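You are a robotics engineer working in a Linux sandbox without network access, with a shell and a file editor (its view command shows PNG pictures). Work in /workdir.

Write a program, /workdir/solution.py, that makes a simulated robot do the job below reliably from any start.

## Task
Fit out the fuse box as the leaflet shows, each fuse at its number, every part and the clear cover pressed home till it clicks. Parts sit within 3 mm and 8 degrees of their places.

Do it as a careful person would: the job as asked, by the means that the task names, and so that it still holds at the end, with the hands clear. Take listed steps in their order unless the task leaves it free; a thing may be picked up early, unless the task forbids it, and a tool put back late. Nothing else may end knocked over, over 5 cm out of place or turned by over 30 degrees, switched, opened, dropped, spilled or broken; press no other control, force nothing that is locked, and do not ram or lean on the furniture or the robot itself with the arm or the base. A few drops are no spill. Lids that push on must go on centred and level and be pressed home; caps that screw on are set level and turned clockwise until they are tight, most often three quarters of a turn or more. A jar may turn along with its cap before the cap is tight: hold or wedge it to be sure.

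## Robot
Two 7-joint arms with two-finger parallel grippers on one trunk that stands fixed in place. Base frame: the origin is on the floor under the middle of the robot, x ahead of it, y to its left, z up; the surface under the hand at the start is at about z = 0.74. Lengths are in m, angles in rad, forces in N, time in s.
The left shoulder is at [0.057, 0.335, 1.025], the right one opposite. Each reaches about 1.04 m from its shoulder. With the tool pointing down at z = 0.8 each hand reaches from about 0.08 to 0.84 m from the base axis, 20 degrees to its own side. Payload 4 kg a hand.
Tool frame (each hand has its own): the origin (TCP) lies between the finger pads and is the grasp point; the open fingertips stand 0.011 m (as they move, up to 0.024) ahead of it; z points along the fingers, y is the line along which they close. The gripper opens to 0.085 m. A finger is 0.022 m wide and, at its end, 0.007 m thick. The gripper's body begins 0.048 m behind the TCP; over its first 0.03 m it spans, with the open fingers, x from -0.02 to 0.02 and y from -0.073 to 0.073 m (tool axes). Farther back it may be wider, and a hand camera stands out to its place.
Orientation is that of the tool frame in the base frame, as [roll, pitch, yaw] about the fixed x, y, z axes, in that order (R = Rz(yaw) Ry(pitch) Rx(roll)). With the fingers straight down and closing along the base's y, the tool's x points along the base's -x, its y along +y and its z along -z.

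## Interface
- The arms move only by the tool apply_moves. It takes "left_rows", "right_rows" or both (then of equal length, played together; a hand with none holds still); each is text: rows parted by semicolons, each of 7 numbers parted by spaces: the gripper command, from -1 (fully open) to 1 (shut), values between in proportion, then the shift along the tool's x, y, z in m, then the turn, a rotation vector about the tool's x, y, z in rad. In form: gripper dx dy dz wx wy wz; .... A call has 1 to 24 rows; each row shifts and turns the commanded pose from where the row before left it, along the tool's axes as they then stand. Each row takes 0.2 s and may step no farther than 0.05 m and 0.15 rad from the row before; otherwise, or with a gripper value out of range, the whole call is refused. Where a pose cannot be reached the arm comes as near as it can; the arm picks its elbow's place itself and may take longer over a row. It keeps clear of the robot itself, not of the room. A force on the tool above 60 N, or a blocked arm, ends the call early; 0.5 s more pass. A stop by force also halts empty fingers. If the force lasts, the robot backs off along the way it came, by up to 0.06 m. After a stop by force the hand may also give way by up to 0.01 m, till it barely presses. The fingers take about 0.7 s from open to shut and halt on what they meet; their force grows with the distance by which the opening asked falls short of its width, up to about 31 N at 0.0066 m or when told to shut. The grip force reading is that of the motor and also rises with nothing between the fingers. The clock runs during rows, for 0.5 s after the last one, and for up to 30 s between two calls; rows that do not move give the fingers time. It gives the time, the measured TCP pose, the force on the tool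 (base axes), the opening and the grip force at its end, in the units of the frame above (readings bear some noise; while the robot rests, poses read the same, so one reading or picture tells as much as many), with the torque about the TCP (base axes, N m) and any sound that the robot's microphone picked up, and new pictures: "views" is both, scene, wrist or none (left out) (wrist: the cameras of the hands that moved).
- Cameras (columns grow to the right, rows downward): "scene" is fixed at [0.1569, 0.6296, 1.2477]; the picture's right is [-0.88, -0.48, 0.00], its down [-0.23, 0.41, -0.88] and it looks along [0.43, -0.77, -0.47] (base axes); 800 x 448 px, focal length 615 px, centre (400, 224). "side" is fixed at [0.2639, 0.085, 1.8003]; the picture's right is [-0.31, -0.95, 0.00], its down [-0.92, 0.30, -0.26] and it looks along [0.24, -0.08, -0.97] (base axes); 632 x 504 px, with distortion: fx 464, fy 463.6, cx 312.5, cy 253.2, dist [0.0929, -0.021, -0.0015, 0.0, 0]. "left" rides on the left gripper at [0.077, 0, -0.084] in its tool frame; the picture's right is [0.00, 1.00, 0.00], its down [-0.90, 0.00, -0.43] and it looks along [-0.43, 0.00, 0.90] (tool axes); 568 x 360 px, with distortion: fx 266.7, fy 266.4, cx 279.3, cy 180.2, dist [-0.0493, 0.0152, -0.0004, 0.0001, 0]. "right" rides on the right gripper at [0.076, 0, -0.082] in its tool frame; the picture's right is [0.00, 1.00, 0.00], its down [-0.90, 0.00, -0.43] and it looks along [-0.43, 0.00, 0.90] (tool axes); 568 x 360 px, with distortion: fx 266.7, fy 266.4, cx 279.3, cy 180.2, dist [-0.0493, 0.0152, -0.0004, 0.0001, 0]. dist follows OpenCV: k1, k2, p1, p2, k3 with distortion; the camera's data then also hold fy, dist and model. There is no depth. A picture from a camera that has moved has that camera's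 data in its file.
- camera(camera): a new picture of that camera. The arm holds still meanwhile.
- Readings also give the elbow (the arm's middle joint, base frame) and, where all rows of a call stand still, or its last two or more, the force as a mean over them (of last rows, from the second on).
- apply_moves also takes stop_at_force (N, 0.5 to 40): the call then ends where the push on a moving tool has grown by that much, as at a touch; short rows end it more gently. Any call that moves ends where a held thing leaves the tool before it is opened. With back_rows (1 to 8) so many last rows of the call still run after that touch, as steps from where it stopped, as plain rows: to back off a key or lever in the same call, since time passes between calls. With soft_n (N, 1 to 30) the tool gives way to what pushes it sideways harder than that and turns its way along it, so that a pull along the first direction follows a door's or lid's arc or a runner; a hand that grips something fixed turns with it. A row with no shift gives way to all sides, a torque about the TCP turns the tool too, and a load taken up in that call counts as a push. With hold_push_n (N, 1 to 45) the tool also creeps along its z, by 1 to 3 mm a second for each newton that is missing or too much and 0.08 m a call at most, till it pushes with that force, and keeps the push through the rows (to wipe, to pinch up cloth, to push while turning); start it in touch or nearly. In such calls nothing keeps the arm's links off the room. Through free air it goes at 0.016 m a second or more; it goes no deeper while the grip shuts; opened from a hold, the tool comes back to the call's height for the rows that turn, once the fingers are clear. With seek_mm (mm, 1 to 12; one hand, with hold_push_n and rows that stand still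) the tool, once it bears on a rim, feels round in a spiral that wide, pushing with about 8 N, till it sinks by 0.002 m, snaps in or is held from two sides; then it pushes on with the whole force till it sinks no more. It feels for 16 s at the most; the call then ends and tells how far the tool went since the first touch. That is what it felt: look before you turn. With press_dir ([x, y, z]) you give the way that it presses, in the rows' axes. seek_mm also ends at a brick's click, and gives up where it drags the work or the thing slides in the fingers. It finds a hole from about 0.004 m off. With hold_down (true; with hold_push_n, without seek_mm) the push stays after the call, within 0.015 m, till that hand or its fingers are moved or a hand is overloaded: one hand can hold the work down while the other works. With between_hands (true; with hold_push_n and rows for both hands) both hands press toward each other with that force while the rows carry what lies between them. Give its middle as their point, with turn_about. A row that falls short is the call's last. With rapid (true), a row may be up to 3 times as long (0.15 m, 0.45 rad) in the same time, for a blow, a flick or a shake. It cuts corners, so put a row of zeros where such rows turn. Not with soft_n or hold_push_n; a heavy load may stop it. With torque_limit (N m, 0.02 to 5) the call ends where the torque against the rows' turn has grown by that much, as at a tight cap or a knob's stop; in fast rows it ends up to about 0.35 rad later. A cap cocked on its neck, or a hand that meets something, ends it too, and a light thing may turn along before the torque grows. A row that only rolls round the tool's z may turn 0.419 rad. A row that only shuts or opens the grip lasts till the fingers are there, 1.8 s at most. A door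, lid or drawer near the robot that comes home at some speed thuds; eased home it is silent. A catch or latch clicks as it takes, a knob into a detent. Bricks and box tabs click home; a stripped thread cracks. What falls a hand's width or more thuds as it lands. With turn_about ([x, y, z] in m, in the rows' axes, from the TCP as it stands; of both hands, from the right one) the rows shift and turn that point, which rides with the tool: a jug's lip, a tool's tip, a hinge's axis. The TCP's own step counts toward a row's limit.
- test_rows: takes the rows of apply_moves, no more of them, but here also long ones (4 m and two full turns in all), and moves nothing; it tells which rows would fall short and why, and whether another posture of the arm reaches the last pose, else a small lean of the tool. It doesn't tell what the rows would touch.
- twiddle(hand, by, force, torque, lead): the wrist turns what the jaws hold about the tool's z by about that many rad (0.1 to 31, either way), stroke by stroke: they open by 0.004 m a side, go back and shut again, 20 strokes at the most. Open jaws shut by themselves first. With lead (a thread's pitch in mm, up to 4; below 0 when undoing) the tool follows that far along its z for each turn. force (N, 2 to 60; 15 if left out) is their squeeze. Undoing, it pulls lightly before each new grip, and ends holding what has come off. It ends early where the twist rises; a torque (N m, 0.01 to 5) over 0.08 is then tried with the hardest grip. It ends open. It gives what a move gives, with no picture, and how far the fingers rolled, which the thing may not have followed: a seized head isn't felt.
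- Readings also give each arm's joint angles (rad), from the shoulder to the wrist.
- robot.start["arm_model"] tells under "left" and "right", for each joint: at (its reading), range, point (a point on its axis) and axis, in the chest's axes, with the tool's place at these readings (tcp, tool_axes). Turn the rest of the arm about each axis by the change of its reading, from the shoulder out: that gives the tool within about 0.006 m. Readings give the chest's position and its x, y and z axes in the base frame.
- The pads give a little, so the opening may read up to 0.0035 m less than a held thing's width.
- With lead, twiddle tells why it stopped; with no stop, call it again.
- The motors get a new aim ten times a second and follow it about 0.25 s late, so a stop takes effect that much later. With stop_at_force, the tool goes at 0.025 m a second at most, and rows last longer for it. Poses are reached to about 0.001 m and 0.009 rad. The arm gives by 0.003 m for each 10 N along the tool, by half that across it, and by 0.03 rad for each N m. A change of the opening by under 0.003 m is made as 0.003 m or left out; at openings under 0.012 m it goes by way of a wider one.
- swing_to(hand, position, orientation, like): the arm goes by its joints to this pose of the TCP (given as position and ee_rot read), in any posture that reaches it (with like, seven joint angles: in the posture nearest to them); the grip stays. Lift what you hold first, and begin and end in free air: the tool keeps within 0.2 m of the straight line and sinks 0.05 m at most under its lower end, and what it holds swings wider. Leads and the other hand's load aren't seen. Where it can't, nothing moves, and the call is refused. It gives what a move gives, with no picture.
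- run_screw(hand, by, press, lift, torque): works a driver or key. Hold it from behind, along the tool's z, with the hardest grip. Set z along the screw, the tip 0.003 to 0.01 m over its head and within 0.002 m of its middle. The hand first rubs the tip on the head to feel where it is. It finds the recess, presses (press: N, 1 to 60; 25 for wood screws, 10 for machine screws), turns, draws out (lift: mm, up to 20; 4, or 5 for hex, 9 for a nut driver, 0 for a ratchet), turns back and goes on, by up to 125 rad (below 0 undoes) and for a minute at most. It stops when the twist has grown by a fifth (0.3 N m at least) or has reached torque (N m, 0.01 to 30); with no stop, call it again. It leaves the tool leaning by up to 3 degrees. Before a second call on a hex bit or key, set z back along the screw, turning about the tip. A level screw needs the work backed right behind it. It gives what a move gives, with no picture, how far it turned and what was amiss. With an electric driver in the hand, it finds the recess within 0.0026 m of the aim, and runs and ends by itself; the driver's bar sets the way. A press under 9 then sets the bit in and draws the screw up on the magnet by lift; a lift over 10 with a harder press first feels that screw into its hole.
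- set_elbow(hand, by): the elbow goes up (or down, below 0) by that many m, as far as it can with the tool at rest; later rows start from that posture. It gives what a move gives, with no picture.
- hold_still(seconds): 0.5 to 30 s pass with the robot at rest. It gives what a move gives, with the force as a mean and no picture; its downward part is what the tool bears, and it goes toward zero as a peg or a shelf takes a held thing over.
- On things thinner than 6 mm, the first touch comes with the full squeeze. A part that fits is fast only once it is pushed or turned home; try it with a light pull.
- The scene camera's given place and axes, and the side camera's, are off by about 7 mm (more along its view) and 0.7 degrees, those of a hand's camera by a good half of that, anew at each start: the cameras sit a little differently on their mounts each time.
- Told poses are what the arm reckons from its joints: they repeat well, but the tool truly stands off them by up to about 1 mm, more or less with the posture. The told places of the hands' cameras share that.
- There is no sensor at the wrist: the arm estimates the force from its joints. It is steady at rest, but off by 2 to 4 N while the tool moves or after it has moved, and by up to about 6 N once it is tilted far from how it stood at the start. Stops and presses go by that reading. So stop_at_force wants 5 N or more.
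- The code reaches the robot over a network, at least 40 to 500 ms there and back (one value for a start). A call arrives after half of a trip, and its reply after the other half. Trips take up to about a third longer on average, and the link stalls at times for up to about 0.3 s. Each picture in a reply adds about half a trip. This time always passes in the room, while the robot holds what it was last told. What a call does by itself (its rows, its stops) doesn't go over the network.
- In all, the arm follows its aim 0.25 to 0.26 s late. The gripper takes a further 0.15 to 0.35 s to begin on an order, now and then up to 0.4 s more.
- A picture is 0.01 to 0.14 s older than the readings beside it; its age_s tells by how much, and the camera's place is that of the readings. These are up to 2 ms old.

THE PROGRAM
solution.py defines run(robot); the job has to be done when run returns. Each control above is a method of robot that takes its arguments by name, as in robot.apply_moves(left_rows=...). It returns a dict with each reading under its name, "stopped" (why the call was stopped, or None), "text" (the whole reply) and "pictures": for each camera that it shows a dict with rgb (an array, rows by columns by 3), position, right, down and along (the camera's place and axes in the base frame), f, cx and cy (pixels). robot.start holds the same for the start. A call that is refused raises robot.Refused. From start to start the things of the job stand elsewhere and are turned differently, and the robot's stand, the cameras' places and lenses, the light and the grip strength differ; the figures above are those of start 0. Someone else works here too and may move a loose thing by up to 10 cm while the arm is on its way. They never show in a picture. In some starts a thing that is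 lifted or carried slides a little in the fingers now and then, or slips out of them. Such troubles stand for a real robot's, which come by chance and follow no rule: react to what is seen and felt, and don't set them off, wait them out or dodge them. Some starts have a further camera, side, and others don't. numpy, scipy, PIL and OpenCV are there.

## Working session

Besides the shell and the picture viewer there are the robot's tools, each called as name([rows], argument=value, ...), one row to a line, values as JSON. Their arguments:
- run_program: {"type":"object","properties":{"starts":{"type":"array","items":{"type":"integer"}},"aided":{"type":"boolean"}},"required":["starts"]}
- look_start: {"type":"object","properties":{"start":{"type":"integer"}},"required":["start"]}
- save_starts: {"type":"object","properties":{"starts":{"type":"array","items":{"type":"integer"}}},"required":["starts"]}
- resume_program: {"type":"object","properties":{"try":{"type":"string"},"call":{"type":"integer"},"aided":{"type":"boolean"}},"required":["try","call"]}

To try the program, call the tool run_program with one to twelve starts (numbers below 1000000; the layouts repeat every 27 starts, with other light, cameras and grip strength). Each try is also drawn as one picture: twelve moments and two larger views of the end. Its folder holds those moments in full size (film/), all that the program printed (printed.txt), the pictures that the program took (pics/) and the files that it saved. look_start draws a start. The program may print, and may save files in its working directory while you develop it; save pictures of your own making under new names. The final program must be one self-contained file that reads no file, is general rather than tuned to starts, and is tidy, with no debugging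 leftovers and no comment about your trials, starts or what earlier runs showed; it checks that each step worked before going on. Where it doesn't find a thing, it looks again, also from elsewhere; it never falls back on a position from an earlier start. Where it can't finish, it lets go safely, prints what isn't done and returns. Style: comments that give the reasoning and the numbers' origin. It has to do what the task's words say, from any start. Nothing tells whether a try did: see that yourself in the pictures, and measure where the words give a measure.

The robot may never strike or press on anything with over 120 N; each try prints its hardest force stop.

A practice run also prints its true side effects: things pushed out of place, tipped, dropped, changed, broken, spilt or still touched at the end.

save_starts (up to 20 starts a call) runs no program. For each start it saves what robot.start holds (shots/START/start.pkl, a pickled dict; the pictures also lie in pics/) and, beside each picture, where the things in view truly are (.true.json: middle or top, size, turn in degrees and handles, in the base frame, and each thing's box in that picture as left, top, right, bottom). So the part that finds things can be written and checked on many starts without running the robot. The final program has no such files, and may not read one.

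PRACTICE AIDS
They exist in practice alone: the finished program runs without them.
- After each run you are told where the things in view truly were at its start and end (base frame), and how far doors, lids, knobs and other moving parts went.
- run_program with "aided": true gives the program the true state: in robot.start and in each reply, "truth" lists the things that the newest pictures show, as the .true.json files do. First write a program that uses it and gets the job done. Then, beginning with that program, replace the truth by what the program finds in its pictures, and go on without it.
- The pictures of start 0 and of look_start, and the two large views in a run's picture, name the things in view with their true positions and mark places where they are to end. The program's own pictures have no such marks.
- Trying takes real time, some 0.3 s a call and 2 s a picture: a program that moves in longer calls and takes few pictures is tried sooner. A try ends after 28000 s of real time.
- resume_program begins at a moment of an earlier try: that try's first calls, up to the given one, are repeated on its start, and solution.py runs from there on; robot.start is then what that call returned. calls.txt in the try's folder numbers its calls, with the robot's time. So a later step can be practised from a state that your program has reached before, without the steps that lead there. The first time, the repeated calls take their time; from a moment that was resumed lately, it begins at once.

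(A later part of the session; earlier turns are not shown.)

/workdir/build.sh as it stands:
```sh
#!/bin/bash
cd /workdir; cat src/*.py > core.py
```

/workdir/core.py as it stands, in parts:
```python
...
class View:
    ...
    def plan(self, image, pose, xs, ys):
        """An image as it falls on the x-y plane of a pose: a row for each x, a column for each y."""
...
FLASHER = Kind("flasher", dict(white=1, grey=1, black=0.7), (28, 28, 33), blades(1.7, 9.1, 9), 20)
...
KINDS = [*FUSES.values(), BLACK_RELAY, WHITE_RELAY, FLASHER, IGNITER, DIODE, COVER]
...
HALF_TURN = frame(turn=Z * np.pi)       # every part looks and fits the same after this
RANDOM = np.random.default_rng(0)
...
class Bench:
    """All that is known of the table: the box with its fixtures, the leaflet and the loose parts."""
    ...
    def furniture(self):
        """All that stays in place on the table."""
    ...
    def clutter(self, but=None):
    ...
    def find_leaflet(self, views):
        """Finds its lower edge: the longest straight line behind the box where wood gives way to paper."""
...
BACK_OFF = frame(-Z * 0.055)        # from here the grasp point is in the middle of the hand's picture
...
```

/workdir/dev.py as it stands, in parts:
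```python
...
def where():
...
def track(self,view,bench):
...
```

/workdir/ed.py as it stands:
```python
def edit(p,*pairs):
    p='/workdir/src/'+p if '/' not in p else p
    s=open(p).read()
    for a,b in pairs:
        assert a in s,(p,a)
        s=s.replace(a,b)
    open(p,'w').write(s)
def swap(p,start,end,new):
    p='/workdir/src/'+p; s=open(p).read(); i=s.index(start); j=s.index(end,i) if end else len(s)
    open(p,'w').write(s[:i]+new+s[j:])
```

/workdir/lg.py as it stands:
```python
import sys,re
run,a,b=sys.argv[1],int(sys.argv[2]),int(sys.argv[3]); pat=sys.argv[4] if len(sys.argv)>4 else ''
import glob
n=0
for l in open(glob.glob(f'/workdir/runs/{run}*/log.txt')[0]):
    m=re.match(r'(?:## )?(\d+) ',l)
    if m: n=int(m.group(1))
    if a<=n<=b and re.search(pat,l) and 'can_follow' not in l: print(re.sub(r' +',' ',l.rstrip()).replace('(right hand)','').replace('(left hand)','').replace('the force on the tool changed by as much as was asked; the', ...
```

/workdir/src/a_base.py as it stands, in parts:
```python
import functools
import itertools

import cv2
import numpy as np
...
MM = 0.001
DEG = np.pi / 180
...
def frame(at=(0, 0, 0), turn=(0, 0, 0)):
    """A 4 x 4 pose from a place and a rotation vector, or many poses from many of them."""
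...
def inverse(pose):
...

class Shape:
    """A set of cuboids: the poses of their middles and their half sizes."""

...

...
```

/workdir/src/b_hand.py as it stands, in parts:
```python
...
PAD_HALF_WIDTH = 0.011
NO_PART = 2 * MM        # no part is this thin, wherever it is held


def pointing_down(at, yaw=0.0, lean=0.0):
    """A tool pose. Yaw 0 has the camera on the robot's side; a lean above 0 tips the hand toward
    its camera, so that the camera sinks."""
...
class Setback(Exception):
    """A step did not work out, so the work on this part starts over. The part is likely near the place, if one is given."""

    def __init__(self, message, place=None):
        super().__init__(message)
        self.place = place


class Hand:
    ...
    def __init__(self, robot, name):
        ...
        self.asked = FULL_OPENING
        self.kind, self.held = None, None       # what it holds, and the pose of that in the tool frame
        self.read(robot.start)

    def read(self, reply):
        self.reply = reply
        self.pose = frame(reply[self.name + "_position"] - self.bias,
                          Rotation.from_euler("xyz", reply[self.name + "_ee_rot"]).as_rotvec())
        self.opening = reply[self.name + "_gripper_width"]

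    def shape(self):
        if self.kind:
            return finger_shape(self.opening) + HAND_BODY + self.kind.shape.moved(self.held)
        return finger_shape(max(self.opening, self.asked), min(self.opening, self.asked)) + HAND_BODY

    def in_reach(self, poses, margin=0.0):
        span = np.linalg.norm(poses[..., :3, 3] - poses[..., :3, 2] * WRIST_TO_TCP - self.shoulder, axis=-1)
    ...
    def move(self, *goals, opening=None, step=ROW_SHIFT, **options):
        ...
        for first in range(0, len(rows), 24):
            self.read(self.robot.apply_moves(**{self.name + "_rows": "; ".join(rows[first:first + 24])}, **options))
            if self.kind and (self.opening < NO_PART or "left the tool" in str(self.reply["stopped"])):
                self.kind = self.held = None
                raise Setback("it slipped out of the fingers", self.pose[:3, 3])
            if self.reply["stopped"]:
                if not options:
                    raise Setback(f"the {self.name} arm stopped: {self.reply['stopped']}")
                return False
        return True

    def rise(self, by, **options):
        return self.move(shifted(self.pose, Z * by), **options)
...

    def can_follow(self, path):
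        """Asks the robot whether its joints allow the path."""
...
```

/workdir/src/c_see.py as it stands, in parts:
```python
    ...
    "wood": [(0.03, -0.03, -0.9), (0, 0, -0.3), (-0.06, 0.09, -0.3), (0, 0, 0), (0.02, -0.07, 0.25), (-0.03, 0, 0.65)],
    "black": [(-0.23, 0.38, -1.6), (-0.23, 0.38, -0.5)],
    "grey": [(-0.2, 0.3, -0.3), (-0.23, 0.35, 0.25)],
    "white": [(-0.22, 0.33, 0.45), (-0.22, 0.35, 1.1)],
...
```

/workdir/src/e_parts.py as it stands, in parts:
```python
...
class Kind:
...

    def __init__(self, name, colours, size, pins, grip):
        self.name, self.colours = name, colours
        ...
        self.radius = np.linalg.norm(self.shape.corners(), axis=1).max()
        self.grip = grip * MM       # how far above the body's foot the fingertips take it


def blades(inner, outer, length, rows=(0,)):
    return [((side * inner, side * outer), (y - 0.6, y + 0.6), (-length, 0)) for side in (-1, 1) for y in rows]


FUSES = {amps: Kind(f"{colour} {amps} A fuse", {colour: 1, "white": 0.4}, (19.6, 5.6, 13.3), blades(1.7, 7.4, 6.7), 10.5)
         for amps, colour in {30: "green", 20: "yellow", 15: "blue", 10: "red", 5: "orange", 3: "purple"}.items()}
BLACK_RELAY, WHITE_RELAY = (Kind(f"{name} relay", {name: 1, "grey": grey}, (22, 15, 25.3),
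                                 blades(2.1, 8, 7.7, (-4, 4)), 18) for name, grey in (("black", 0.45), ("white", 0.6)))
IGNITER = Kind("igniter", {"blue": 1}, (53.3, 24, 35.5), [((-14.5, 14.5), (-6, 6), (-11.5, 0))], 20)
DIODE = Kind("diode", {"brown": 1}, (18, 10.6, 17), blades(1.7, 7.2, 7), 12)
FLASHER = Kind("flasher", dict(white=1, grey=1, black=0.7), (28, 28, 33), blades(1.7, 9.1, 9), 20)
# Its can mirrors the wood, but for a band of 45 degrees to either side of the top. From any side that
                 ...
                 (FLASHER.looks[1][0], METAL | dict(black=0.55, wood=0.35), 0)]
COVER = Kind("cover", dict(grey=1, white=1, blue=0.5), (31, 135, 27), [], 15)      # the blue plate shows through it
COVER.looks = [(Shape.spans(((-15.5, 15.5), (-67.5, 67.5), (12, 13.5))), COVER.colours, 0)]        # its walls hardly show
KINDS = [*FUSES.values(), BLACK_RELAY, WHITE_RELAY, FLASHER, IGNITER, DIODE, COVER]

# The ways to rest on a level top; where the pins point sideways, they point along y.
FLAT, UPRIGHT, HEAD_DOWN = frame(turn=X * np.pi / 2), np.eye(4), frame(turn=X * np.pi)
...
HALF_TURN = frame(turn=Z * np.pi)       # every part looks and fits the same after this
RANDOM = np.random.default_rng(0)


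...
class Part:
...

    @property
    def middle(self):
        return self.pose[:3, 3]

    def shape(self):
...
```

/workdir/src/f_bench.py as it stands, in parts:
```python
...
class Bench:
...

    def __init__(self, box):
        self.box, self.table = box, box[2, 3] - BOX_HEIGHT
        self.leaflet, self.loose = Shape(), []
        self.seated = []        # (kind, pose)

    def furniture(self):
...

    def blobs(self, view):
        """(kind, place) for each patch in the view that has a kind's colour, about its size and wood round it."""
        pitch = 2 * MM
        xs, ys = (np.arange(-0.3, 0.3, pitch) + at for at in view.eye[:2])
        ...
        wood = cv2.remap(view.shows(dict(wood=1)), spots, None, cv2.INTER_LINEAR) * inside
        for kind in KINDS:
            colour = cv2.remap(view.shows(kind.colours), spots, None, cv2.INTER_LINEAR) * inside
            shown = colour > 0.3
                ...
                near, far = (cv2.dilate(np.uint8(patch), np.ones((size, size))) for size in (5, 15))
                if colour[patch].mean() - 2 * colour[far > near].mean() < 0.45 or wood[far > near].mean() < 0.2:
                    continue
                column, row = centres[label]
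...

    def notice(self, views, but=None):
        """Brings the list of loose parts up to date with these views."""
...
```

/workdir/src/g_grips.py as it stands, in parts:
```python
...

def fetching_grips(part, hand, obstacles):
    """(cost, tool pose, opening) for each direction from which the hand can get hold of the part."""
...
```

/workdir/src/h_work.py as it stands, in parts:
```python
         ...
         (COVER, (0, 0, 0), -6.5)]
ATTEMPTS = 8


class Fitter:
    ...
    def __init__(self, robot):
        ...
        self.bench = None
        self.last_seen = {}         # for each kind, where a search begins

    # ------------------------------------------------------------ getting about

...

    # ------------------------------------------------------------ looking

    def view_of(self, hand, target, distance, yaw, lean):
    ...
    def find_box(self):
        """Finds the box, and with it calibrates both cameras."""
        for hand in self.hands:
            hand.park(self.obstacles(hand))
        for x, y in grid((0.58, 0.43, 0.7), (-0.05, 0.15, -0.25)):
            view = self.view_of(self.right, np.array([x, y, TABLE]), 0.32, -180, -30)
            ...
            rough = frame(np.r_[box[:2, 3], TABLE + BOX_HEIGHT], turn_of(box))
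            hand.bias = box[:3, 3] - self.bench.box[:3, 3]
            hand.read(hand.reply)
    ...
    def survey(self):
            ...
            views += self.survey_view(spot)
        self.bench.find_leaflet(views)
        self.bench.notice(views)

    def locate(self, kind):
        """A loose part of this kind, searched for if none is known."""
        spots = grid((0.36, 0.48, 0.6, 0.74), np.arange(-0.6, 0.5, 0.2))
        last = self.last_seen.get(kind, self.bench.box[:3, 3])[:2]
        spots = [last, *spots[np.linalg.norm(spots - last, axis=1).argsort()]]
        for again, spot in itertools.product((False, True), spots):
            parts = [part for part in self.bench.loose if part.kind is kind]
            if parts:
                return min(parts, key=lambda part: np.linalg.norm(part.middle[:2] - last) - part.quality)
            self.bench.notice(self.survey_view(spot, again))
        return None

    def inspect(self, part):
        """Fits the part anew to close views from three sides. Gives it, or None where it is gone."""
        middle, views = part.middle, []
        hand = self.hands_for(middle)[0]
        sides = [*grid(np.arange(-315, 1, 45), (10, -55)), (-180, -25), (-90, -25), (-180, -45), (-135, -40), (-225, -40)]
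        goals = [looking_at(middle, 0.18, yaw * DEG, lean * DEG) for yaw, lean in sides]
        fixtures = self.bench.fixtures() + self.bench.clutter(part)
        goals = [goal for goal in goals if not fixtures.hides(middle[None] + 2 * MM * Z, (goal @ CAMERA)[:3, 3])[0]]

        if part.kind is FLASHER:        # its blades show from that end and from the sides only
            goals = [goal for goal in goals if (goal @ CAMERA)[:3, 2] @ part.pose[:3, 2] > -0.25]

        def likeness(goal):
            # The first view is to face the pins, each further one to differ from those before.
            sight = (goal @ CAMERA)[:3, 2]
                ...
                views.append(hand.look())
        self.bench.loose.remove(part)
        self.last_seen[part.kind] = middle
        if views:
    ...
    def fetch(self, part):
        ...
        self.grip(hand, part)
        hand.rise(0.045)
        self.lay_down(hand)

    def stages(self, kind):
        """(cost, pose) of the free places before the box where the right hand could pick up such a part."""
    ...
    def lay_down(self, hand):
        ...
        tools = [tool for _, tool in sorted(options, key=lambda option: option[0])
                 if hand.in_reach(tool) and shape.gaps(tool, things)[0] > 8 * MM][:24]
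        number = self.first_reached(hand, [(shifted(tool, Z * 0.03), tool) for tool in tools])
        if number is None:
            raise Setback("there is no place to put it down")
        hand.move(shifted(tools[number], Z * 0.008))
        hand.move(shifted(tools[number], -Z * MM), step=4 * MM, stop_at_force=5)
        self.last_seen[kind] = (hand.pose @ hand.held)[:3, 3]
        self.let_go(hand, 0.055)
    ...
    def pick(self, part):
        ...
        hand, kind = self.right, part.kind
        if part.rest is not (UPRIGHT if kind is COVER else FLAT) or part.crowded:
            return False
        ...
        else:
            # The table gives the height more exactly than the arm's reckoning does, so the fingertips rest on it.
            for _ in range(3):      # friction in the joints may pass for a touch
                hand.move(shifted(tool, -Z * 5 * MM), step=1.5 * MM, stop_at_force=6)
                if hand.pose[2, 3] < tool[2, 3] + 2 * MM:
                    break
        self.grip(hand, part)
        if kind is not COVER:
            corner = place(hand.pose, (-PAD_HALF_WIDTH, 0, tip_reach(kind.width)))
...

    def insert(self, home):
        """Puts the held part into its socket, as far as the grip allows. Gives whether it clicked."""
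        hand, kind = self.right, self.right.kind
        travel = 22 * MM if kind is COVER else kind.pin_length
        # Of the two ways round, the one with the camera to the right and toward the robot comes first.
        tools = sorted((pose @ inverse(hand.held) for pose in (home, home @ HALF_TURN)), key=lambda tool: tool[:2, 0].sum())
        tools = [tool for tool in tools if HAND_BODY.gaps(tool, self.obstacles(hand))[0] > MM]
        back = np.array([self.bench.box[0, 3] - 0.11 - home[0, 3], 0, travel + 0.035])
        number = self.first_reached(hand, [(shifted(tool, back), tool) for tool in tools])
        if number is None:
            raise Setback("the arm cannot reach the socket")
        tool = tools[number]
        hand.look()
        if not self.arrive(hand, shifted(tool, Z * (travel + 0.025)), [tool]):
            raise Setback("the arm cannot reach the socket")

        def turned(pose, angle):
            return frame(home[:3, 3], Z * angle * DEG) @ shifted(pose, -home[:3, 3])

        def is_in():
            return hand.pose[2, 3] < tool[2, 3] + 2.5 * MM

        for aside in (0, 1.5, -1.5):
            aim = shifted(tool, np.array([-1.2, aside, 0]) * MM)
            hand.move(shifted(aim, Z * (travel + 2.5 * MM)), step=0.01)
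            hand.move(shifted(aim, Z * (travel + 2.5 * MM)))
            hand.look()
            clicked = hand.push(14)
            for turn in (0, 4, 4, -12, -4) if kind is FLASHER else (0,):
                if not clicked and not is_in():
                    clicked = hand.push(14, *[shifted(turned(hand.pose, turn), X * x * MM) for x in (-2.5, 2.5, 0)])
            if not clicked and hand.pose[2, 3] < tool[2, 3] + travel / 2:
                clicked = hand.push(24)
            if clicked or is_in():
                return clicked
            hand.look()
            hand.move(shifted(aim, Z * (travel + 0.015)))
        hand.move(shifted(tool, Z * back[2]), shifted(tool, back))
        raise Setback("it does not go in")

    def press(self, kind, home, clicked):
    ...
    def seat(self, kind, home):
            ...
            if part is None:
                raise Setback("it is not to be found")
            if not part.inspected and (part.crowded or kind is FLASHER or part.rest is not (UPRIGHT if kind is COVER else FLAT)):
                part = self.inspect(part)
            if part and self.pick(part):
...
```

```bash
cd /workdir && python - <<'E'
import re,glob,collections
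import numpy as np
H=collections.defaultdict(list)
for d in sorted(glob.glob('runs/027*')):
    L=open(d+'/log.txt').read().split('\n')
    out=[]
    for i,l in enumerate(L):
        m=re.search(r'real=\d+ (.*): clicked.*height (.*)',l)
        if m: H[m.group(1).split()[-1]].append(float(m.group(2)))
        if 'insert look truth' in l and 'first_reached' in L[i-1]:
            e=np.array(re.search(r'\[([^\]]*)\]',l).group(1).split(),float)
            if abs(e[2]+.8)>2 or np.abs(e[:2]).max()>1.6: out.append(re.sub(' +',' ',l).replace('insert look truth-model','').split('|')[0])
    print(d[-6:],*out,sep='\n   ')
for k,v in H.items(): print(k,len(v),np.round(np.percentile(v,[0,10,50,90,100]),1))
E
python lg.py 027_start7 1345 1362 | cut -c1-150
```

```text
start1
start2
start3
start4
start5
   179  [-0.6 -0.3 1.8] white relay yaw -90.0 tilt 0 
   317  [-0.7 0.3 1.5] round flasher yaw -79.0 tilt 1 
start6
start7
   382  [-0.8 -0.2 1.6] white relay yaw -90.0 tilt 0 
start8
relay 26 [0.5 0.6 1.5 1.9 7.8]
flasher 7 [1.1 1.4 1.8 2.5 3.1]
igniter 8 [0.1 0.4 1.  1.1 1.2]
fuse 59 [-0.3  0.1  0.7  1.1  1.3]
cover 7 [0.  0.2 0.7 0.9 1. ]
diode 7 [0.1 0.4 1.  1.2 1.3]
1345 1956s press r 1 [548. 74.9 815.1] w0.0 F [2. 0. 1.]
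1346 1958s press/push r 6 16 [547.8 75.1 808.5] w0.0 F [-1. -2. 16.]
1347 1959s press/rise r 2 [547.5 74.9 854.3] w0.0 F [2. 1. 1.]
## 1347 t=1959 cpu=115 real=3485 yellow 20 A fuse: clicked True True, height 0.8
1349 1964s fetch/appr/park r 17 [ 423. -500.6 998.9] w0.0 F [1. 0. 0.] [-0.8 0.3 -0.5 1.7 0.2 1.2 1.1]
1350 1965s fetch/appr/park r swing_to [ 420.1 -500.2 999.7] w0.0 F [ 1. 0. -0.] [-0.7 0.3 -0.3 1.7 0.1 1.2 1.1]
1352 1970s fetch/appr l 16 [433.1 244.1 822. ] w31.5 F [ 3. 2. -1.] [ 0.4 0.5 0.3 2. -0.2 0.6 -3.1]
1353 1971s fetch/approach l 1 [433.2 244. 822.1] w31.5 F [ 3. 2. -2.]
1354 fetch/approach look
 track True red 10 A fuse [434.2 244.3 742.5] flat head 85 cant 0 q 0.86 cr 0 moved [-0. -0.1 0. ] 0.3
1355 1973s fetch l 1 [433.7 243.7 781.9] w31.5 F [ 1. 2. -2.]
1356 1974s fetch l 1 7 [433.2 243.3 767. ] w31.5 F [ 1. 2. -1.]
1357 1975s fetch/grip l 1 [433.3 243.3 767.5] w19.6 F [ 1. 2. -1.]
1358 1976s fetch/rise l 1 [433.5 243.4 778.5] w0.0 F [ 1. 2. -3.] in row 1 : the held thing left the tool; the commanded pose is now the
## 1358 t=1976 cpu=116 real=3510 red 10 A fuse: it slipped out of the fingers
1359 1977s recover/rise l 1 [433.4 243.5 818.2] w0.0 F [ 1. 1. -2.]
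1362 1983s locate/survey_view/view_of l 24 [432.9 266.3 905.7] w0.0 F [ 1. 1. -3.]
```

```bash
cd /workdir && python - <<'E'
from xl import *
import re,collections
P=np.array([t['centre'] for s in range(27) for t in truth(s)]); print('truth range',P.min(0),P.max(0))
Q=collections.defaultdict(list); ph=collections.Counter()
for s in range(1,9):
    T=truth(s)
    for l in open(f'runs/027_start{s}/log.txt'):
        m=re.match(r'   (inspected|new) (.*?) \[([^\]]*)\] (\w+) .* q ([\d.]+)',l)
        if not m: continue
        at=np.array(m.group(3).split(),float)/1e3; k=next(k for k in KINDS if k.name==m.group(2))
        real=any(kind_of(t) is k and np.linalg.norm(t['centre']-at)<.02 for t in T) or (.3<at[0]<.5 and -.2<at[1]<.25 and k is not FLASHER)
        if real: Q[m.group(1),k.name.split()[-1] if 'fuse' in k.name else k.name].append(float(m.group(5)))
        else: ph[s,k.name.replace(' A fuse',''),tuple((at[:2]*50).round().astype(int)*2)]=max(float(m.group(5)),ph[s,k.name,tuple((at[:2]*50).round().astype(int)*2)])
for k,v in sorted(Q.items()): print(k,len(v),np.percentile(v,[0,10,50,100]))
print('; '.join(f"{s} {n} {int(a[0])},{int(a[1])} {q}" for (s,n,a),q in ph.items()))
E
```

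```text
truth range [ 0.31 -0.67  0.74] [0.85 0.47 0.76]
('inspected', 'black relay') 9 [0.69 0.75 0.81 0.87]
('inspected', 'flasher') 7 [0.89 0.89 0.9  0.95]
('inspected', 'fuse') 30 [0.76 0.81 0.85 0.95]
('inspected', 'igniter') 6 [0.83 0.84 0.88 0.89]
('inspected', 'white relay') 26 [0.77 0.78 0.83 0.87]
('new', 'black relay') 53 [0.65 0.75 0.85 0.89]
('new', 'cover') 15 [0.8  0.85 0.93 0.95]
('new', 'diode') 27 [0.84 0.86 0.91 0.95]
('new', 'flasher') 8 [0.89 0.9  0.92 0.95]
('new', 'fuse') 137 [0.69 0.82 0.89 0.96]
('new', 'igniter') 18 [0.81 0.86 0.9  0.96]
('new', 'white relay') 39 [0.8  0.84 0.88 0.94]
1 black relay 86,-34 0.79; 1 black relay 88,-34 0.8; 1 black relay 90,-34 0.77; 1 flasher 36,8 0.94; 2 diode 66,-42 0.62; 2 diode 68,-40 0.55; 2 flasher 42,6 0.94; 2 black relay 24,-2 0.72; 3 flasher 94,46 0.88; 3 red 10 36,48 0.63; 3 red 10 84,48 0.82; 3 red 10 88,48 0.64; 3 diode 90,46 0.63; 3 red 10 72,46 0.58; 3 flasher 38,6 0.95; 4 flasher 48,6 0.81; 4 flasher 96,62 0.7; 4 flasher 62,-86 0.61; 4 flasher 62,-66 0.61; 4 cover 60,-84 0.62; 4 diode 62,-42 0.57; 4 flasher 48,8 0.71; 4 purple 3 60,16 0.92; 4 flasher 74,24 0.68; 4 blue 15 72,34 0.87; 4 blue 15 74,34 0.87; 4 flasher 62,-68 0.62; 4 cover 66,-64 0.77; 4 black relay 52,-78 0.7; 4 red 10 76,-64 0.78; 4 red 10 56,-64 0.58; 4 diode 62,-38 0.58; 4 red 10 68,-64 0.68; 4 red 10 52,-64 0.56; 4 red 10 58,-64 0.63; 4 red 10 70,-64 0.76; 4 red 10 50,-64 0.75; 5 flasher 24,12 0.78; 5 flasher 40,4 0.97; 5 black relay 24,-2 0.61; 6 flasher 40,4 0.95; 7 green 30 60,30 0.93; 7 green 30 60,28 0.93; 7 green 30 60,26 0.91; 7 red 10 44,26 0.93; 7 blue 15 30,28 0.88; 7 blue 15 28,28 0.88; 8 flasher 94,48 0.8; 8 red 10 36,48 0.61; 8 red 10 84,48 0.82; 8 red 10 88,48 0.61; 8 diode 90,46 0.63; 8 red 10 72,46 0.63; 8 red 10 54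,46 0.62; 8 flasher 40,-2 0.95; 8 blue 15 66,12 0.85; 8 blue 15 66,14 0.87; 8 black relay 18,8 0.57
```

View /workdir/start0/pics/000_side.png

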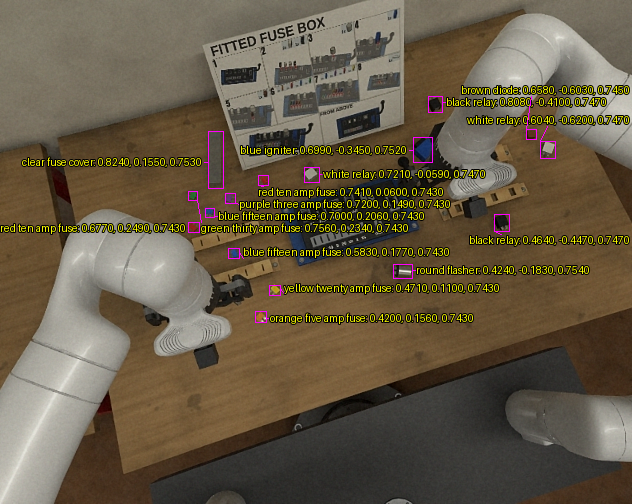

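```bash
cd /workdir && cp -r src old/src_027 && python - <<'E'
from ed import *
# ---- hand
edit('b_hand.py',
("""        self.kind, self.held = None, None       # what it holds, and the pose of that in the tool frame
""","""        self.kind, self.held = None, None       # what it holds, and the pose of that in the tool frame
        self.taken_at = None            # the tool's pose when it took hold of that
        self.clicked = False            # a catch was heard to take, and not heard to let go since
        self.lead = np.zeros(3)         # how far a push has left the commanded pose ahead of the true one
"""),
("""        self.opening = reply[self.name + "_gripper_width"]
""","""        self.opening = reply[self.name + "_gripper_width"]
        for sound in re.findall(r"snap|pop", " ".join(re.findall(r"heard:.*", reply["text"]))):
            self.clicked = sound == "snap"
"""),
("""            self.read(self.robot.apply_moves(**{self.name + "_rows": "; ".join(rows[first:first + 24])}, **options))
""","""            try:
                self.read(self.robot.apply_moves(**{self.name + "_rows": "; ".join(rows[first:first + 24])}, **options))
            except self.robot.Refused as refusal:
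                raise Setback(f"the {self.name} arm refused: {refusal}") from refusal
"""),
("""            if self.reply["stopped"]:
                if not options:
""","""            if self.reply["stopped"]:
                self.lead = np.zeros(3)
                if not options:
"""))
swap('b_hand.py',"    def rise(self","    def can_follow",'''    def rise(self, by):
        """Goes straight up. After a push, the commanded pose first comes back to the true one."""
        eased, self.lead = shifted(self.pose, -self.lead), np.zeros(3)
        self.move(eased, shifted(eased, Z * by))

    def touch_down(self, tool, *on_the_way):
        """Sinks to the pose and up to 5 mm farther, till the fingertips or what they hold meet something:
        a touch gives the height more exactly than the arm's reckoning does. Gives whether it got that low."""
        for _ in range(3):      # friction in the joints may pass for a touch
            self.move(*on_the_way, shifted(tool, -Z * 5 * MM), step=2 * MM, stop_at_force=6)
            if self.pose[2, 3] < tool[2, 3] + 2 * MM:
                break
        return self.pose[2, 3] < tool[2, 3] + 3.5 * MM

    def push(self, force, *goals, steer=STEER):
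        """Presses down with this force, on the spot or along the goals."""
        way = unit(-Z + steer * unit((self.shoulder - self.pose[:3, 3]) * (1, 1, 0)))
        self.lead = way * force * GIVE
        self.move(*(goals or [self.pose] * 6), step=2.5 * MM, hold_push_n=force,
                  press_dir=(way @ self.pose[:3, :3]).tolist())

''')
edit('b_hand.py',("""NO_PART = 2 * MM        # no part is this thin, wherever it is held
""","""NO_PART = 2 * MM        # no part is this thin, wherever it is held
# Pressing down, the arm gives by 0.6 mm for each newton, and also yields away from its shoulder by
# 0.27 of that. A push that is steered as much toward the shoulder puts no side load on the part.
GIVE, STEER = 0.6 * MM, 0.27
"""))
edit('a_base.py',("import itertools\n","import itertools\nimport re\n"))

# ---- materials
edit('c_see.py',('''"black": [(-0.23, 0.38, -1.6), (-0.23, 0.38, -0.5)],''','''"black": [(-0.02, 0.08, -1.9), (-0.09, 0.17, -1.35), (-0.23, 0.38, -1.6), (-0.23, 0.38, -0.5)],'''),
('''"grey": [(-0.2, 0.3, -0.3), (-0.23, 0.35, 0.25)],''','''"grey": [(-0.16, 0.25, -0.38), (-0.2, 0.3, -0.3), (-0.23, 0.35, 0.25)],'''))

# ---- kinds
edit('e_parts.py',
("def __init__(self, name, colours, size, pins, grip):","def __init__(self, name, colours, size, pins, grip, force):"),
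("""        self.grip = grip * MM       # how far above the body's foot the fingertips take it
""","""        self.grip = grip * MM       # how far above the body's foot the fingertips take it
        self.force = force          # a little more than its catch takes (N)
        self.cloud = np.concatenate([place(pose, grid(*[np.linspace(-1, 1, 9)] * 3) * half)
                                     for pose, half in zip(self.shape.poses, self.shape.halves)])
"""),
("""FUSES = {amps: Kind(f"{colour} {amps} A fuse", {colour: 1, "white": 0.4}, (19.6, 5.6, 13.3), blades(1.7, 7.4, 6.7), 10.5)
""","""FUSES = {amps: Kind(f"{colour} {amps} A fuse", {colour: 1, "white": 0.4}, (19.6, 5.6, 13.3),
                    blades(1.7, 7.4, 6.7), 10.5, 14)
"""),
("""blades(2.1, 8, 7.7, (-4, 4)), 18) for name, grey in (("black", 0.45), ("white", 0.6)))""",
"""blades(2.1, 8, 7.7, (-4, 4)), 18, 20)
                            for name, grey in (("black", 0.45), ("white", 0.6)))"""),
("(-11.5, 0))], 20)","(-11.5, 0))], 20, 24)"),("blades(1.7, 7.2, 7), 12)","blades(1.7, 7.2, 7), 12, 18)"),
("blades(1.7, 9.1, 9), 20)","blades(1.7, 9.1, 9), 20, 18)"),("(31, 135, 27), [], 15)","(31, 135, 27), [], 15, 24)"),
("""DIODE, COVER]
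""","""DIODE, COVER]
LOOKALIKES = [(BLACK_RELAY, WHITE_RELAY, FLASHER, COVER), (FUSES[15], IGNITER)]
"""),
("""    @property
    def middle(self):
        return self.pose[:3, 3]
""","""    def doubt(self):
        \"\"\"Notes that its pose is not to be relied on till it has been looked at closely again.\"\"\"
        self.rest, self.inspected = None, False

    @property
    def lies_free(self):
        \"\"\"Whether it rests on the open table in its usual way.\"\"\"
        return self.rest is (UPRIGHT if self.kind is COVER else FLAT) and not self.crowded

    @property
    def needs_a_look(self):
        \"\"\"Whether the pose, or the kind, may be wrong. A plainly seen part stands out by 0.8 or more.\"\"\"
        return not self.inspected and (not self.lies_free or self.kind is FLASHER or self.quality < 0.75)

    @property
    def middle(self):
        return self.pose[:3, 3]
"""))

# ---- bench
edit('f_bench.py',
("""    def __init__(self, box):
""","""    def __init__(self, box, unseated):
"""),
("""        self.seated = []        # (kind, pose)
""","""        self.seated, self.unseated = [], unseated       # (kind, pose) of the parts that are in; the others' kinds

    def seat(self, kind, pose):
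        self.seated.append((kind, pose))
        self.unseated.remove(kind)
        self.loose = [part for part in self.loose if part.kind in self.unseated]
"""),
("""    def blobs(self, view):
        \"\"\"(kind, place) for each patch in the view that has a kind's colour, about its size and wood round it.\"\"\"
""","""    def blobs(self, view, wanted):
        \"\"\"(kind, place, rating) for each patch in the view that has a kind's colour, about its size
        and, but for the wanted kind, wood round it.\"\"\"
"""),
("        for kind in KINDS:\n","        for kind in dict.fromkeys(self.unseated):\n"),
("""                if colour[patch].mean() - 2 * colour[far > near].mean() < 0.45 or wood[far > near].mean() < 0.2:
""","""                on_wood = kind is wanted or wood[far > near].mean() > 0.2
                if colour[patch].mean() - 2 * colour[far > near].mean() < 0.45 or not on_wood:
"""))
swap('f_bench.py',"    def notice(self",None,'''    def notice(self, views, but=None, wanted=None):
        """Brings the list of loose parts up to date with these views. A wanted kind may also claim
        what has passed for another kind so far; a close look has to settle that."""
        for part in [part for part in self.loose if part is not but]:
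            sights = [Sight(view, part.kind, part.middle, self) for view in views if view.faces(part.middle)]
            area, quality = part.standing_out(sights) if sights else (0, 1)
            if area > 0.6 * part.area and quality < 0.4:
                self.loose.remove(part)

        def claims(kind):
            return [part for part in self.loose if kind is not wanted or part.kind is kind or part.inspected]

        found = []
        blobs = [blob for view in views for blob in self.blobs(view, wanted)]
        for kind, middle, _ in sorted(blobs, key=lambda blob: blob[2]):
            known = claims(kind) + [part for part in found if part.kind is kind and part.quality > PLAUSIBLE]
            if not any(part.shape().near(middle, 4 * MM).poses.size for part in known):
                found.append(Part(kind, middle, views, self))
        # Where two guesses claim one patch, the one that explains more of it wins.
        for part in sorted(found, key=lambda part: -part.score):
            if part.quality > PLAUSIBLE and not any(map(part.overlaps, claims(part.kind))):
                if any(map(part.overlaps, self.loose)):
                    part.doubt()
                self.loose.append(part)

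    def settle(self, part, views):
        """Replaces a guess by what these close views show in its place. Gives that part, or None."""
        self.loose.remove(part)
        if not any(view.faces(part.middle) for view in views):
            return None
        rivals = [kind for group in LOOKALIKES if part.kind in group for kind in group if kind in self.unseated]
        kind = max(rivals, key=lambda kind: Part(kind, part.middle, views, self).score) if rivals[1:] else part.kind
        found = Part(kind, part.middle, views, self, careful=True)
        if found.quality > PLAUSIBLE and np.linalg.norm(found.middle - part.middle) < kind.radius:
            self.loose = [other for other in self.loose if not found.overlaps(other)] + [found]
        else:
            found = None
        self.notice(views, found)
        return found
''')
edit('e_parts.py',("""    def shape(self):
        return self.kind.shape.moved(self.pose)
""","""    def shape(self):
        return self.kind.shape.moved(self.pose)

    def overlaps(self, other):
        return self.kind.body.gaps(self.pose, other.shape())[0] < -3 * MM
"""),
("RANDOM = np.random.default_rng(0)\n","PLAUSIBLE = 0.55        # a guess that stands out less than this from what is round it is dropped\nRANDOM = np.random.default_rng(0)\n"))

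# ---- grips
swap('g_grips.py',"def fetching_grips",None,'''def level_pose(part):
    """The part's pose; for the flasher, which is round, the one whose x axis is level."""
    roll = np.arctan2(-part.pose[2, 0], part.pose[2, 1]) if part.kind is FLASHER else 0
    return part.pose @ frame(turn=Z * roll)


def holds(part, hand, failed):
    """For each direction from which the hand could pinch two opposite faces of the part: the costs
    and the tool's poses for several places and depths, the part's width, and its span between the fingers."""
    kind, pose = part.kind, level_pose(part)
    cloud = place(pose, kind.cloud)
    low, high = np.sort(kind.body.moved(pose).corners()[:, 2])[[0, -1]]
    # The fingertips go down to the body's lowest point, or less far; a tall part is taken by its top 22 mm.
    asides, lifts = grid(np.array([0, -4, 4, -8, 8, -11, 11]) * MM, np.array([0.3, 1.5, 3, 5, 8, 12]) * MM).T
    levels = max(low, high - 0.022) + lifts
    for axis, flip in itertools.product(range(3), (-1, 1)):
        across = flip * pose[:3, axis]
        along = cloud @ across
        width, faces = np.ptp(along), [cloud[side * along > (side * along).max() - 0.1 * MM] for side in (-1, 1)]
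        if abs(across[2]) > 0.72 or width > FULL_OPENING - 3 * SIDE_ROOM:
            continue
        down, upright = unit(across * across[2] - Z), frame(part.middle)
        upright[:3, :3] = np.transpose([np.cross(across, down), across, down])
        for lean in (0, -20, 20, -40, 40):
            square = upright @ frame(turn=Y * lean * DEG)
            effort = min(laying_leans(kind, inverse(square) @ pose))[0] + abs(lean) / 60 + (axis == 2)
            # Beside a wall or far out, the hand may have to come askew. The squeeze then turns the part.
            for skew, tilt in grid((0, -18, 18, -35, 35), (0, -12, 12)):
                tool = frame(part.middle, Z * skew * DEG) @ shifted(square, -part.middle) @ frame(turn=X * tilt * DEG)
                spans = place(inverse(tool), kind.shape.moved(pose).corners())[:, 1]
                if not hand.in_reach(tool, 0.004) or np.ptp(spans) > FULL_OPENING - 2 * SIDE_ROOM:
                    continue
                ends = spans.min() - 2 * SIDE_ROOM, spans.max() + 2 * SIDE_ROOM
                tips = place(tool, grid((-PAD_HALF_WIDTH, PAD_HALF_WIDTH), ends, [0]))
                depths = (levels - tips[:, 2].min() - asides * tool[2, 0]) / tool[2, 2]
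                # A good grip has much of each face under its pad, and evenly about the part's middle.
                shares, offset = 1, 0
                for x, _, z in (place(inverse(tool), face).T for face in faces):
                    inside = (np.abs(x - asides[:, None]) < PAD_HALF_WIDTH) & (z < depths[:, None] - 0.5 * MM)
                    shares = np.minimum(shares, inside.mean(1) * max(1, np.ptp(x) / (2 * PAD_HALF_WIDTH)))
                    offset = offset + inside @ x / np.maximum(inside.sum(1), 1) / 2
                again = sum(np.linalg.norm(old[:3, 3] - part.middle) < 0.05 and abs(old[:3, 1] @ tool[:3, 1]) > 0.9
                            and old[:3, 2] @ tool[:3, 2] > 0.9 for old in failed)
                costs = 5 * (1 - shares) + np.abs(offset) / (4 * MM) + effort + abs(skew) / 14 + abs(tilt) / 8 + 2 * again
                firm = shares > (0.6 if axis == 2 or kind is FLASHER else 0.25)
                steps = np.c_[asides, np.full(len(asides), sum(ends) / 2), depths - tip_reach(width)][firm]
                if firm.any():
                    yield costs[firm], tool @ frame(steps), width, np.ptp(spans)


def fetching_grips(part, hand, obstacles, failed):
    """(cost, tool pose, opening) of the best grips that are clear of the obstacles, cheapest first.
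    Those that are like one of the failed tool poses cost more."""
    near, grips = obstacles.near(part.middle, 0.3), []
    for costs, tools, width, span in sorted(holds(part, hand, failed), key=lambda hold: hold[0].min()):
        if len(grips) == 16 and costs.min() > grips[-1][0]:
            break
        best = (np.inf,)
        # Room between the fingers and the part, room round the fingers (mm), and the cost of having so little.
        for inside, outside, narrow in ((6, 4, 0), (4.5, 2.5, 0.6), (3, 1.5, 1.6), (2, 0.5, 3.2)):
            opening = span + 2 * inside * MM
            shape = finger_shape(opening, width).grown(np.array([outside, outside, 0]) * MM) + HAND_BODY.grown(2 * MM)
            totals = np.where(shape.gaps(tools, near, MM) > 0, costs + narrow, np.inf)
            best = min(best, (totals.min(), tools[totals.argmin()], opening), key=lambda grip: grip[0])
            if best[0] < costs.min() + narrow + 0.6:
                break
        if np.isfinite(best[0]):
            grips = sorted([*grips, best], key=lambda grip: grip[0])[:16]
    return grips
''')
E
sed -n 1,20p src/h_work.py >/dev/null
```

```text
(no output)
```

```bash
cd /workdir && python - <<'E'
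from ed import *
edit('h_work.py',
("ATTEMPTS = 8\n","ATTEMPTS = 10\n"),
("""        self.last_seen = {}         # for each kind, where a search begins
""","""        self.last_seen = {}         # for each kind, where a search begins
        self.failed = []            # tool poses of the grips that did not bring their part away
"""),
("""    # ------------------------------------------------------------ looking
""","""    def park(self):
        for hand in self.hands:
            hand.park(self.obstacles(hand))
        return True

    # ------------------------------------------------------------ looking
"""),
("""        for hand in self.hands:
            hand.park(self.obstacles(hand))
        for x, y in grid""","""        self.park()
        for x, y in grid"""),
("""        else:
            return False
        rough = frame""","""        else:
            raise Setback("it is not to be found")
        rough = frame"""),
("""            else:
                return False
            self.bench = self.bench or Bench(box)
""","""            else:
                raise Setback("too few pictures show it clearly")
            self.bench = self.bench or Bench(box, [kind for kind, _, _ in STEPS])
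"""),
("hand.bias = box[:3, 3] - self.bench.box[:3, 3]","hand.bias = hand.bias + box[:3, 3] - self.bench.box[:3, 3]"),
("""        self.bench.find_leaflet(views)
        self.bench.notice(views)
""","""        if not self.bench.find_leaflet(views):
            for spot in grid([0.78], (-0.25, 0, 0.25)):
                views += self.survey_view(spot, again=True)
            self.bench.find_leaflet(views)
        self.bench.notice(views)
        return True
"""))
swap('h_work.py',"    def locate(self","        sides = [*grid(np.arange(-315",'''    def locate(self, kind):
        """A loose part of this kind whose pose can be relied on. If none is known, the whole table is
        searched twice, from different sides and beginning where one was last seen."""
        spots = grid((0.36, 0.48, 0.6, 0.74), np.arange(-0.6, 0.5, 0.2))
        last, refuted = self.last_seen.get(kind, self.bench.box[:3, 3])[:2], []
        spots = [last, *spots[np.linalg.norm(spots - last, axis=1).argsort()]]

        def candidates():
            return [part for part in self.bench.loose if part.kind is kind
                    and not (part.needs_a_look and any(np.linalg.norm(part.middle - at) < 0.012 for at in refuted))]

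        for again, spot in itertools.product((False, True), spots):
            while candidates():
                part = min(candidates(), key=lambda part: np.linalg.norm(part.middle[:2] - last) - part.quality)
                if not part.needs_a_look:
                    return part
                refuted.append(part.middle)
                self.inspect(part)
            self.bench.notice(self.survey_view(spot, again), wanted=kind)
        return None

    def inspect(self, part):
        """Looks at the part closely from three sides."""
        middle, views = part.middle, []
        hand = self.hands_for(middle)[0]
''')
swap('h_work.py',"        self.bench.loose.remove(part)\n        self.last_seen[part.kind] = middle","    def stages",'''        self.bench.settle(part, views)

    # ------------------------------------------------------------ picking up and putting down

    def approach(self, hand, part, grips):
        """Brings the open hand before the first of the grips that it can reach, and looks at the part
        from there. Gives that grip, as the part now lies."""
        hand.asked = grips[0][1]
        number = self.first_reached(hand, [(tool @ BACK_OFF, tool) for tool, _ in grips])
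        if number is None:
            return None
        tool, opening = grips[number]
        hand.move(tool @ BACK_OFF, opening=opening)
        view, before = hand.look(), part.pose
        self.last_seen[part.kind] = part.middle
        if not part.track(view, self.bench):
            part.pose = before
            part.doubt()
            raise Setback("it does not lie as was thought")
        tool = part.pose @ inverse(before) @ tool
        self.bench.notice([view], part)        # its neighbours may have been moved
        if hand.shape().gaps(tool, self.bench.clutter(part))[0] < -2 * MM:
            raise Setback("something has come in the way")
        part.doubt()        # from here on the fingers may shift it
        return tool

    def grip(self, hand, part):
        """Shuts the fingers on the part and checks that they hold it. Notes how it sits in them."""
        kind = part.kind
        hand.move(opening=0)
        pose, level = (inverse(hand.pose) @ pose for pose in (part.pose, level_pose(part)))
        axis = np.abs(level[1, :3]).argmax()
        squaring = np.cross(level[:3, axis] * np.sign(level[1, axis]), Y)
        # The squeeze turns the part square to the pads, or some of the way: the opening tells how far.
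        for share in (1, 0.75, 0.5, 0.25, 0):
            turn = frame(pose[:3, 3], squaring * share) @ frame(-pose[:3, 3])
            spans = place(turn @ level, kind.shape.corners())[:, 1]
            if -3.5 * MM < hand.opening - np.ptp(spans) < 2 * MM:
                break
        else:
            hand.move(opening=max(np.ptp(spans), hand.opening) + SIDE_ROOM)
            raise Setback("the fingers did not close on it as planned")
        hand.kind, hand.held = kind, shifted(turn @ pose, -Y * (spans.min() + spans.max()) / 2)
        hand.taken_at = hand.pose
        self.bench.loose.remove(part)

    def let_go(self, hand, rise):
        hand.kind = hand.held = None
        hand.move(opening=hand.opening + 2 * 4 * MM)
        hand.rise(rise)

    def fetch(self, part):
        """Takes the part wherever it lies and lays it ready for the right hand."""
        obstacles, plans = self.bench.clutter(part) + self.bench.furniture(), []
        for hand in self.hands_for(part.middle):
            grips = fetching_grips(part, hand, obstacles, self.failed)
            plans += [(grips[0][0] + len(plans), hand, grips)] if grips else []
            if plans and plans[0][0] < 3.5:     # as good as a grip gets
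                break
        for _, hand, grips in sorted(plans, key=lambda plan: plan[0]):
            tool = self.approach(hand, part, [grip[1:] for grip in grips])
            if tool is not None:
                break
        else:
            part.doubt()
            raise Setback("no hand can get at it")
        self.failed.append(tool)
        over = shifted(tool, Z * 2 * MM)
        hand.move(over @ frame(-Z * min(0.025, part.kind.radius)))
        if not hand.touch_down(tool, over):
            raise Setback("the fingers met something on the way down")
        self.grip(hand, part)
        hand.rise(0.045)
        self.failed.pop()
        self.lay_down(hand)

''')
edit('h_work.py',
("""                 if hand.in_reach(tool) and shape.gaps(tool, things)[0] > 8 * MM][:24]
""","""                 if hand.in_reach(tool) and shape.gaps(tool, things)[0] > 8 * MM][:24] + [hand.taken_at]
"""),
("""        hand.move(shifted(tools[number], Z * 0.008))
        hand.move(shifted(tools[number], -Z * MM), step=4 * MM, stop_at_force=5)
""","""        hand.move(shifted(tools[number], Z * 6 * MM))
        hand.touch_down(tools[number])
"""),
("if part.rest is not (UPRIGHT if kind is COVER else FLAT) or part.crowded:","if not part.lies_free:"),
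("""        else:
            # The table gives the height more exactly than the arm's reckoning does, so the fingertips rest on it.
            for _ in range(3):      # friction in the joints may pass for a touch
                hand.move(shifted(tool, -Z * 5 * MM), step=1.5 * MM, stop_at_force=6)
                if hand.pose[2, 3] < tool[2, 3] + 2 * MM:
                    break
""","""        elif not hand.touch_down(tool):
            raise Setback("the fingers met something on the way down")
"""),
("""        hand.rise(0.045)
        hand.look()
        return True
""","""        hand.rise(0.045)
        return True
"""))
swap('h_work.py',"    def insert(self",None,'''    def insert(self, home):
        """Pushes the held part into its socket till it clicks, or as far as the grip allows."""
        hand, kind = self.right, self.right.kind
        travel = 22 * MM if kind is COVER else kind.pin_length
        # Of the two ways round, the one with the camera to the right and toward the robot comes first.
        tools = sorted((pose @ inverse(hand.held) for pose in (home, home @ HALF_TURN)), key=lambda tool: tool[:2, 0].sum())
        tools = [tool for tool in tools if HAND_BODY.gaps(tool, self.obstacles(hand))[0] > MM]
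        # The part is turned upright before the box, where there is room.
        over, back = Z * (travel + 0.03), X * (self.bench.box[0, 3] - 0.11 - home[0, 3])
        number = self.first_reached(hand, [(shifted(tool, over + back), shifted(tool, over), tool) for tool in tools])
        if number is None or self.first_reached(hand, [(shifted(tools[number], over), tools[number])]) is None:
            raise Setback("the arm cannot reach the socket")
        tool = tools[number]

        def wiggle(force, turn=0):
            middle = frame(home[:3, 3], Z * turn * DEG) @ shifted(hand.pose, -home[:3, 3])
            hand.push(force, *[shifted(middle, 2 * MM * way) for way in compass(12)], middle)

        def height():
            return hand.pose[2, 3] - tool[2, 3]

        # The sockets' funnels catch pins that come 1.3 mm off, so places that far round the middle are tried too.
        hand.clicked = False
        for number, aside in enumerate([0 * X, *1.5 * MM * compass(3, RANDOM.uniform(0, 2 * np.pi))]):
            aim = shifted(tool, aside - 0.5 * MM * X + Z * (travel + 3.5 * MM))
            hand.move(aim, step=0.01)
            hand.move(aim)      # a second, short move takes up what friction left of the first
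            hand.push(7, steer=0)
            hand.push(kind.force)
            for turn in (0, 4, 4, -12, -4) if kind is FLASHER else (0,):      # its blades' direction is known least well
                if not hand.clicked:
                    wiggle(kind.force, turn)
            if not hand.clicked and height() < 0.75 * travel:
                wiggle(1.4 * kind.force)
            if hand.clicked or number > 0 and height() < 2.5 * MM:
                return
            hand.rise(travel + 0.01 - height())
        hand.move(shifted(tool, over), shifted(tool, over + back))
        raise Setback("it does not go in")

    def press(self, kind, home):
        """Presses on the part's top with the shut fingertips. Gives whether it has clicked and is down."""
        hand = self.right
        tool = pointing_down(place(home, Z * kind.height / 2) + Z * tip_reach(0), turn_of(self.bench.box)[2] + np.pi / 2)
        hand.asked = 0
        for force in (16, 30, 30):
            hand.move(*sweep(hand.pose, shifted(tool, Z * 0.025)))
            hand.move(shifted(tool, Z * 6 * MM))
            hand.push(force)
            # A part that is home reads within 1.7 mm of its height; one that stands in its funnel, 3.5 mm higher.
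            down = hand.pose[2, 3] < tool[2, 3] + 2.5 * MM
            hand.rise(0.045)
            if hand.clicked and down:
                return True
        return False

    def take_back(self, kind, tool, held):
        """Takes hold of the part again where it was let go, and draws it out of its socket."""
        hand = self.right
        hand.asked = kind.width + 2 * 4 * MM
        hand.move(*sweep(hand.pose, shifted(tool, Z * 0.04)))
        hand.move(tool, step=4 * MM, stop_at_force=7)
        hand.move(opening=0)
        if abs(hand.opening - kind.width) < 3 * MM:
            hand.kind, hand.held = kind, held
        else:
            hand.move(opening=max(hand.opening, kind.width) + 2 * 4 * MM)
        hand.rise(0.05)

    def seat(self, kind, home):
        """One attempt at getting a part of this kind home. Gives False where there is no such part."""
        for _ in range(4):
            part = self.locate(kind)
            if part is None:
                return False
            if self.pick(part):
                break
            self.fetch(part)
        else:
            raise Setback("it will not lie ready")
        self.insert(home)
        tool, held = self.right.pose, self.right.held
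        self.let_go(self.right, kind.height)
        if not self.press(kind, home):
            self.take_back(kind, tool, held)
            raise Setback("it did not click home")
        self.bench.seat(kind, home)
        return True

    # ------------------------------------------------------------ the whole job

    def persist(self, name, step):
        """Tries a step again after each setback, with the hands emptied and clear of the work.
        Gives whether it was done."""
        for _ in range(ATTEMPTS):
            try:
                for hand in self.hands:
                    if hand.pose[2, 3] < 0.83:
                        hand.rise(0.04)
                    if hand.kind:
                        self.lay_down(hand)
                return step()
            except Setback as setback:
                print(f"{name}: {setback}")
                if setback.lost:
                    self.last_seen.update([setback.lost])
        return False

    def fit_out(self, steps=STEPS):
        """Does the leaflet's steps in order. Gives the names of the parts that are not in."""
        missing = []
        for kind, socket, foot in steps:
            home = self.bench.box @ frame(np.array(socket) * MM + Z * (foot * MM + kind.height / 2))
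            # The cover stays off while a fuse is missing under it.
            held_up = kind is COVER and any(fuse.name in missing for fuse in FUSES.values())
            if held_up or not self.persist(kind.name, functools.partial(self.seat, kind, home)):
                missing.append(kind.name)
        return missing


def run(robot):
    fitter = Fitter(robot)
    if fitter.persist("fuse box", fitter.find_box) and fitter.persist("survey", fitter.survey):
        missing = fitter.fit_out()
        print("Not fitted: " + ", ".join(missing) if missing else "All parts are fitted and have clicked home.")
    else:
        print("Nothing is fitted: the fuse box and its parts could not be made out.")
    fitter.persist("parking", fitter.park)
''')
edit('b_hand.py',
('''    """A step did not work out, so the work on this part starts over. The part is likely near the place, if one is given."""

    def __init__(self, message, place=None):
        super().__init__(message)
        self.place = place
''','''    """A step did not work out and has to start over. Where a part was lost, its kind and place are given."""

    def __init__(self, message, lost=None):
        super().__init__(message)
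        self.lost = lost
'''),
("""                self.kind = self.held = None
                raise Setback("it slipped out of the fingers", self.pose[:3, 3])
""","""                lost, self.kind, self.held = (self.kind, self.pose[:3, 3]), None, None
                raise Setback("it slipped out of the fingers", lost)
"""))
edit('a_base.py',('''class Shape:
''','''def compass(count, first=0.0):
    """So many level directions, evenly all round."""
    angles = first + np.arange(count) * 2 * np.pi / count
    return np.c_[np.cos(angles), np.sin(angles), np.zeros(count)]


class Shape:
'''))
E
./build.sh && python -c "import core" && python -c "
import pickle; d=pickle.load(open('shots/0/start.pkl','rb')); print(d.keys()); print(d['text'][:200])"
```

```text
dict_keys(['stopped', 'text', 'clock', 'left_position', 'left_ee_rot', 'left_wrist_force', 'left_torque', 'left_gripper_width', 'left_finger_force', 'left_joint angles', 'left_elbow', 'right_position', 'right_ee_rot', 'right_wrist_force', 'right_torque', 'right_gripper_width', 'right_finger_force', 'right_joint angles', 'right_elbow', 'chest position', 'chest axes', 'pictures', 'arm_model'])
clock: 0.0
left_position: [0.4111, 0.2055, 1.0807]
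left_ee_rot: [3.14, 0.002, 3.14]
left_wrist_force: [0.0, 0.0, 0.0]
left_torque: [0.0, 0.0, 0.0]
left_gripper_width: 0.0851
left_finger_force: 0.0
lef
```

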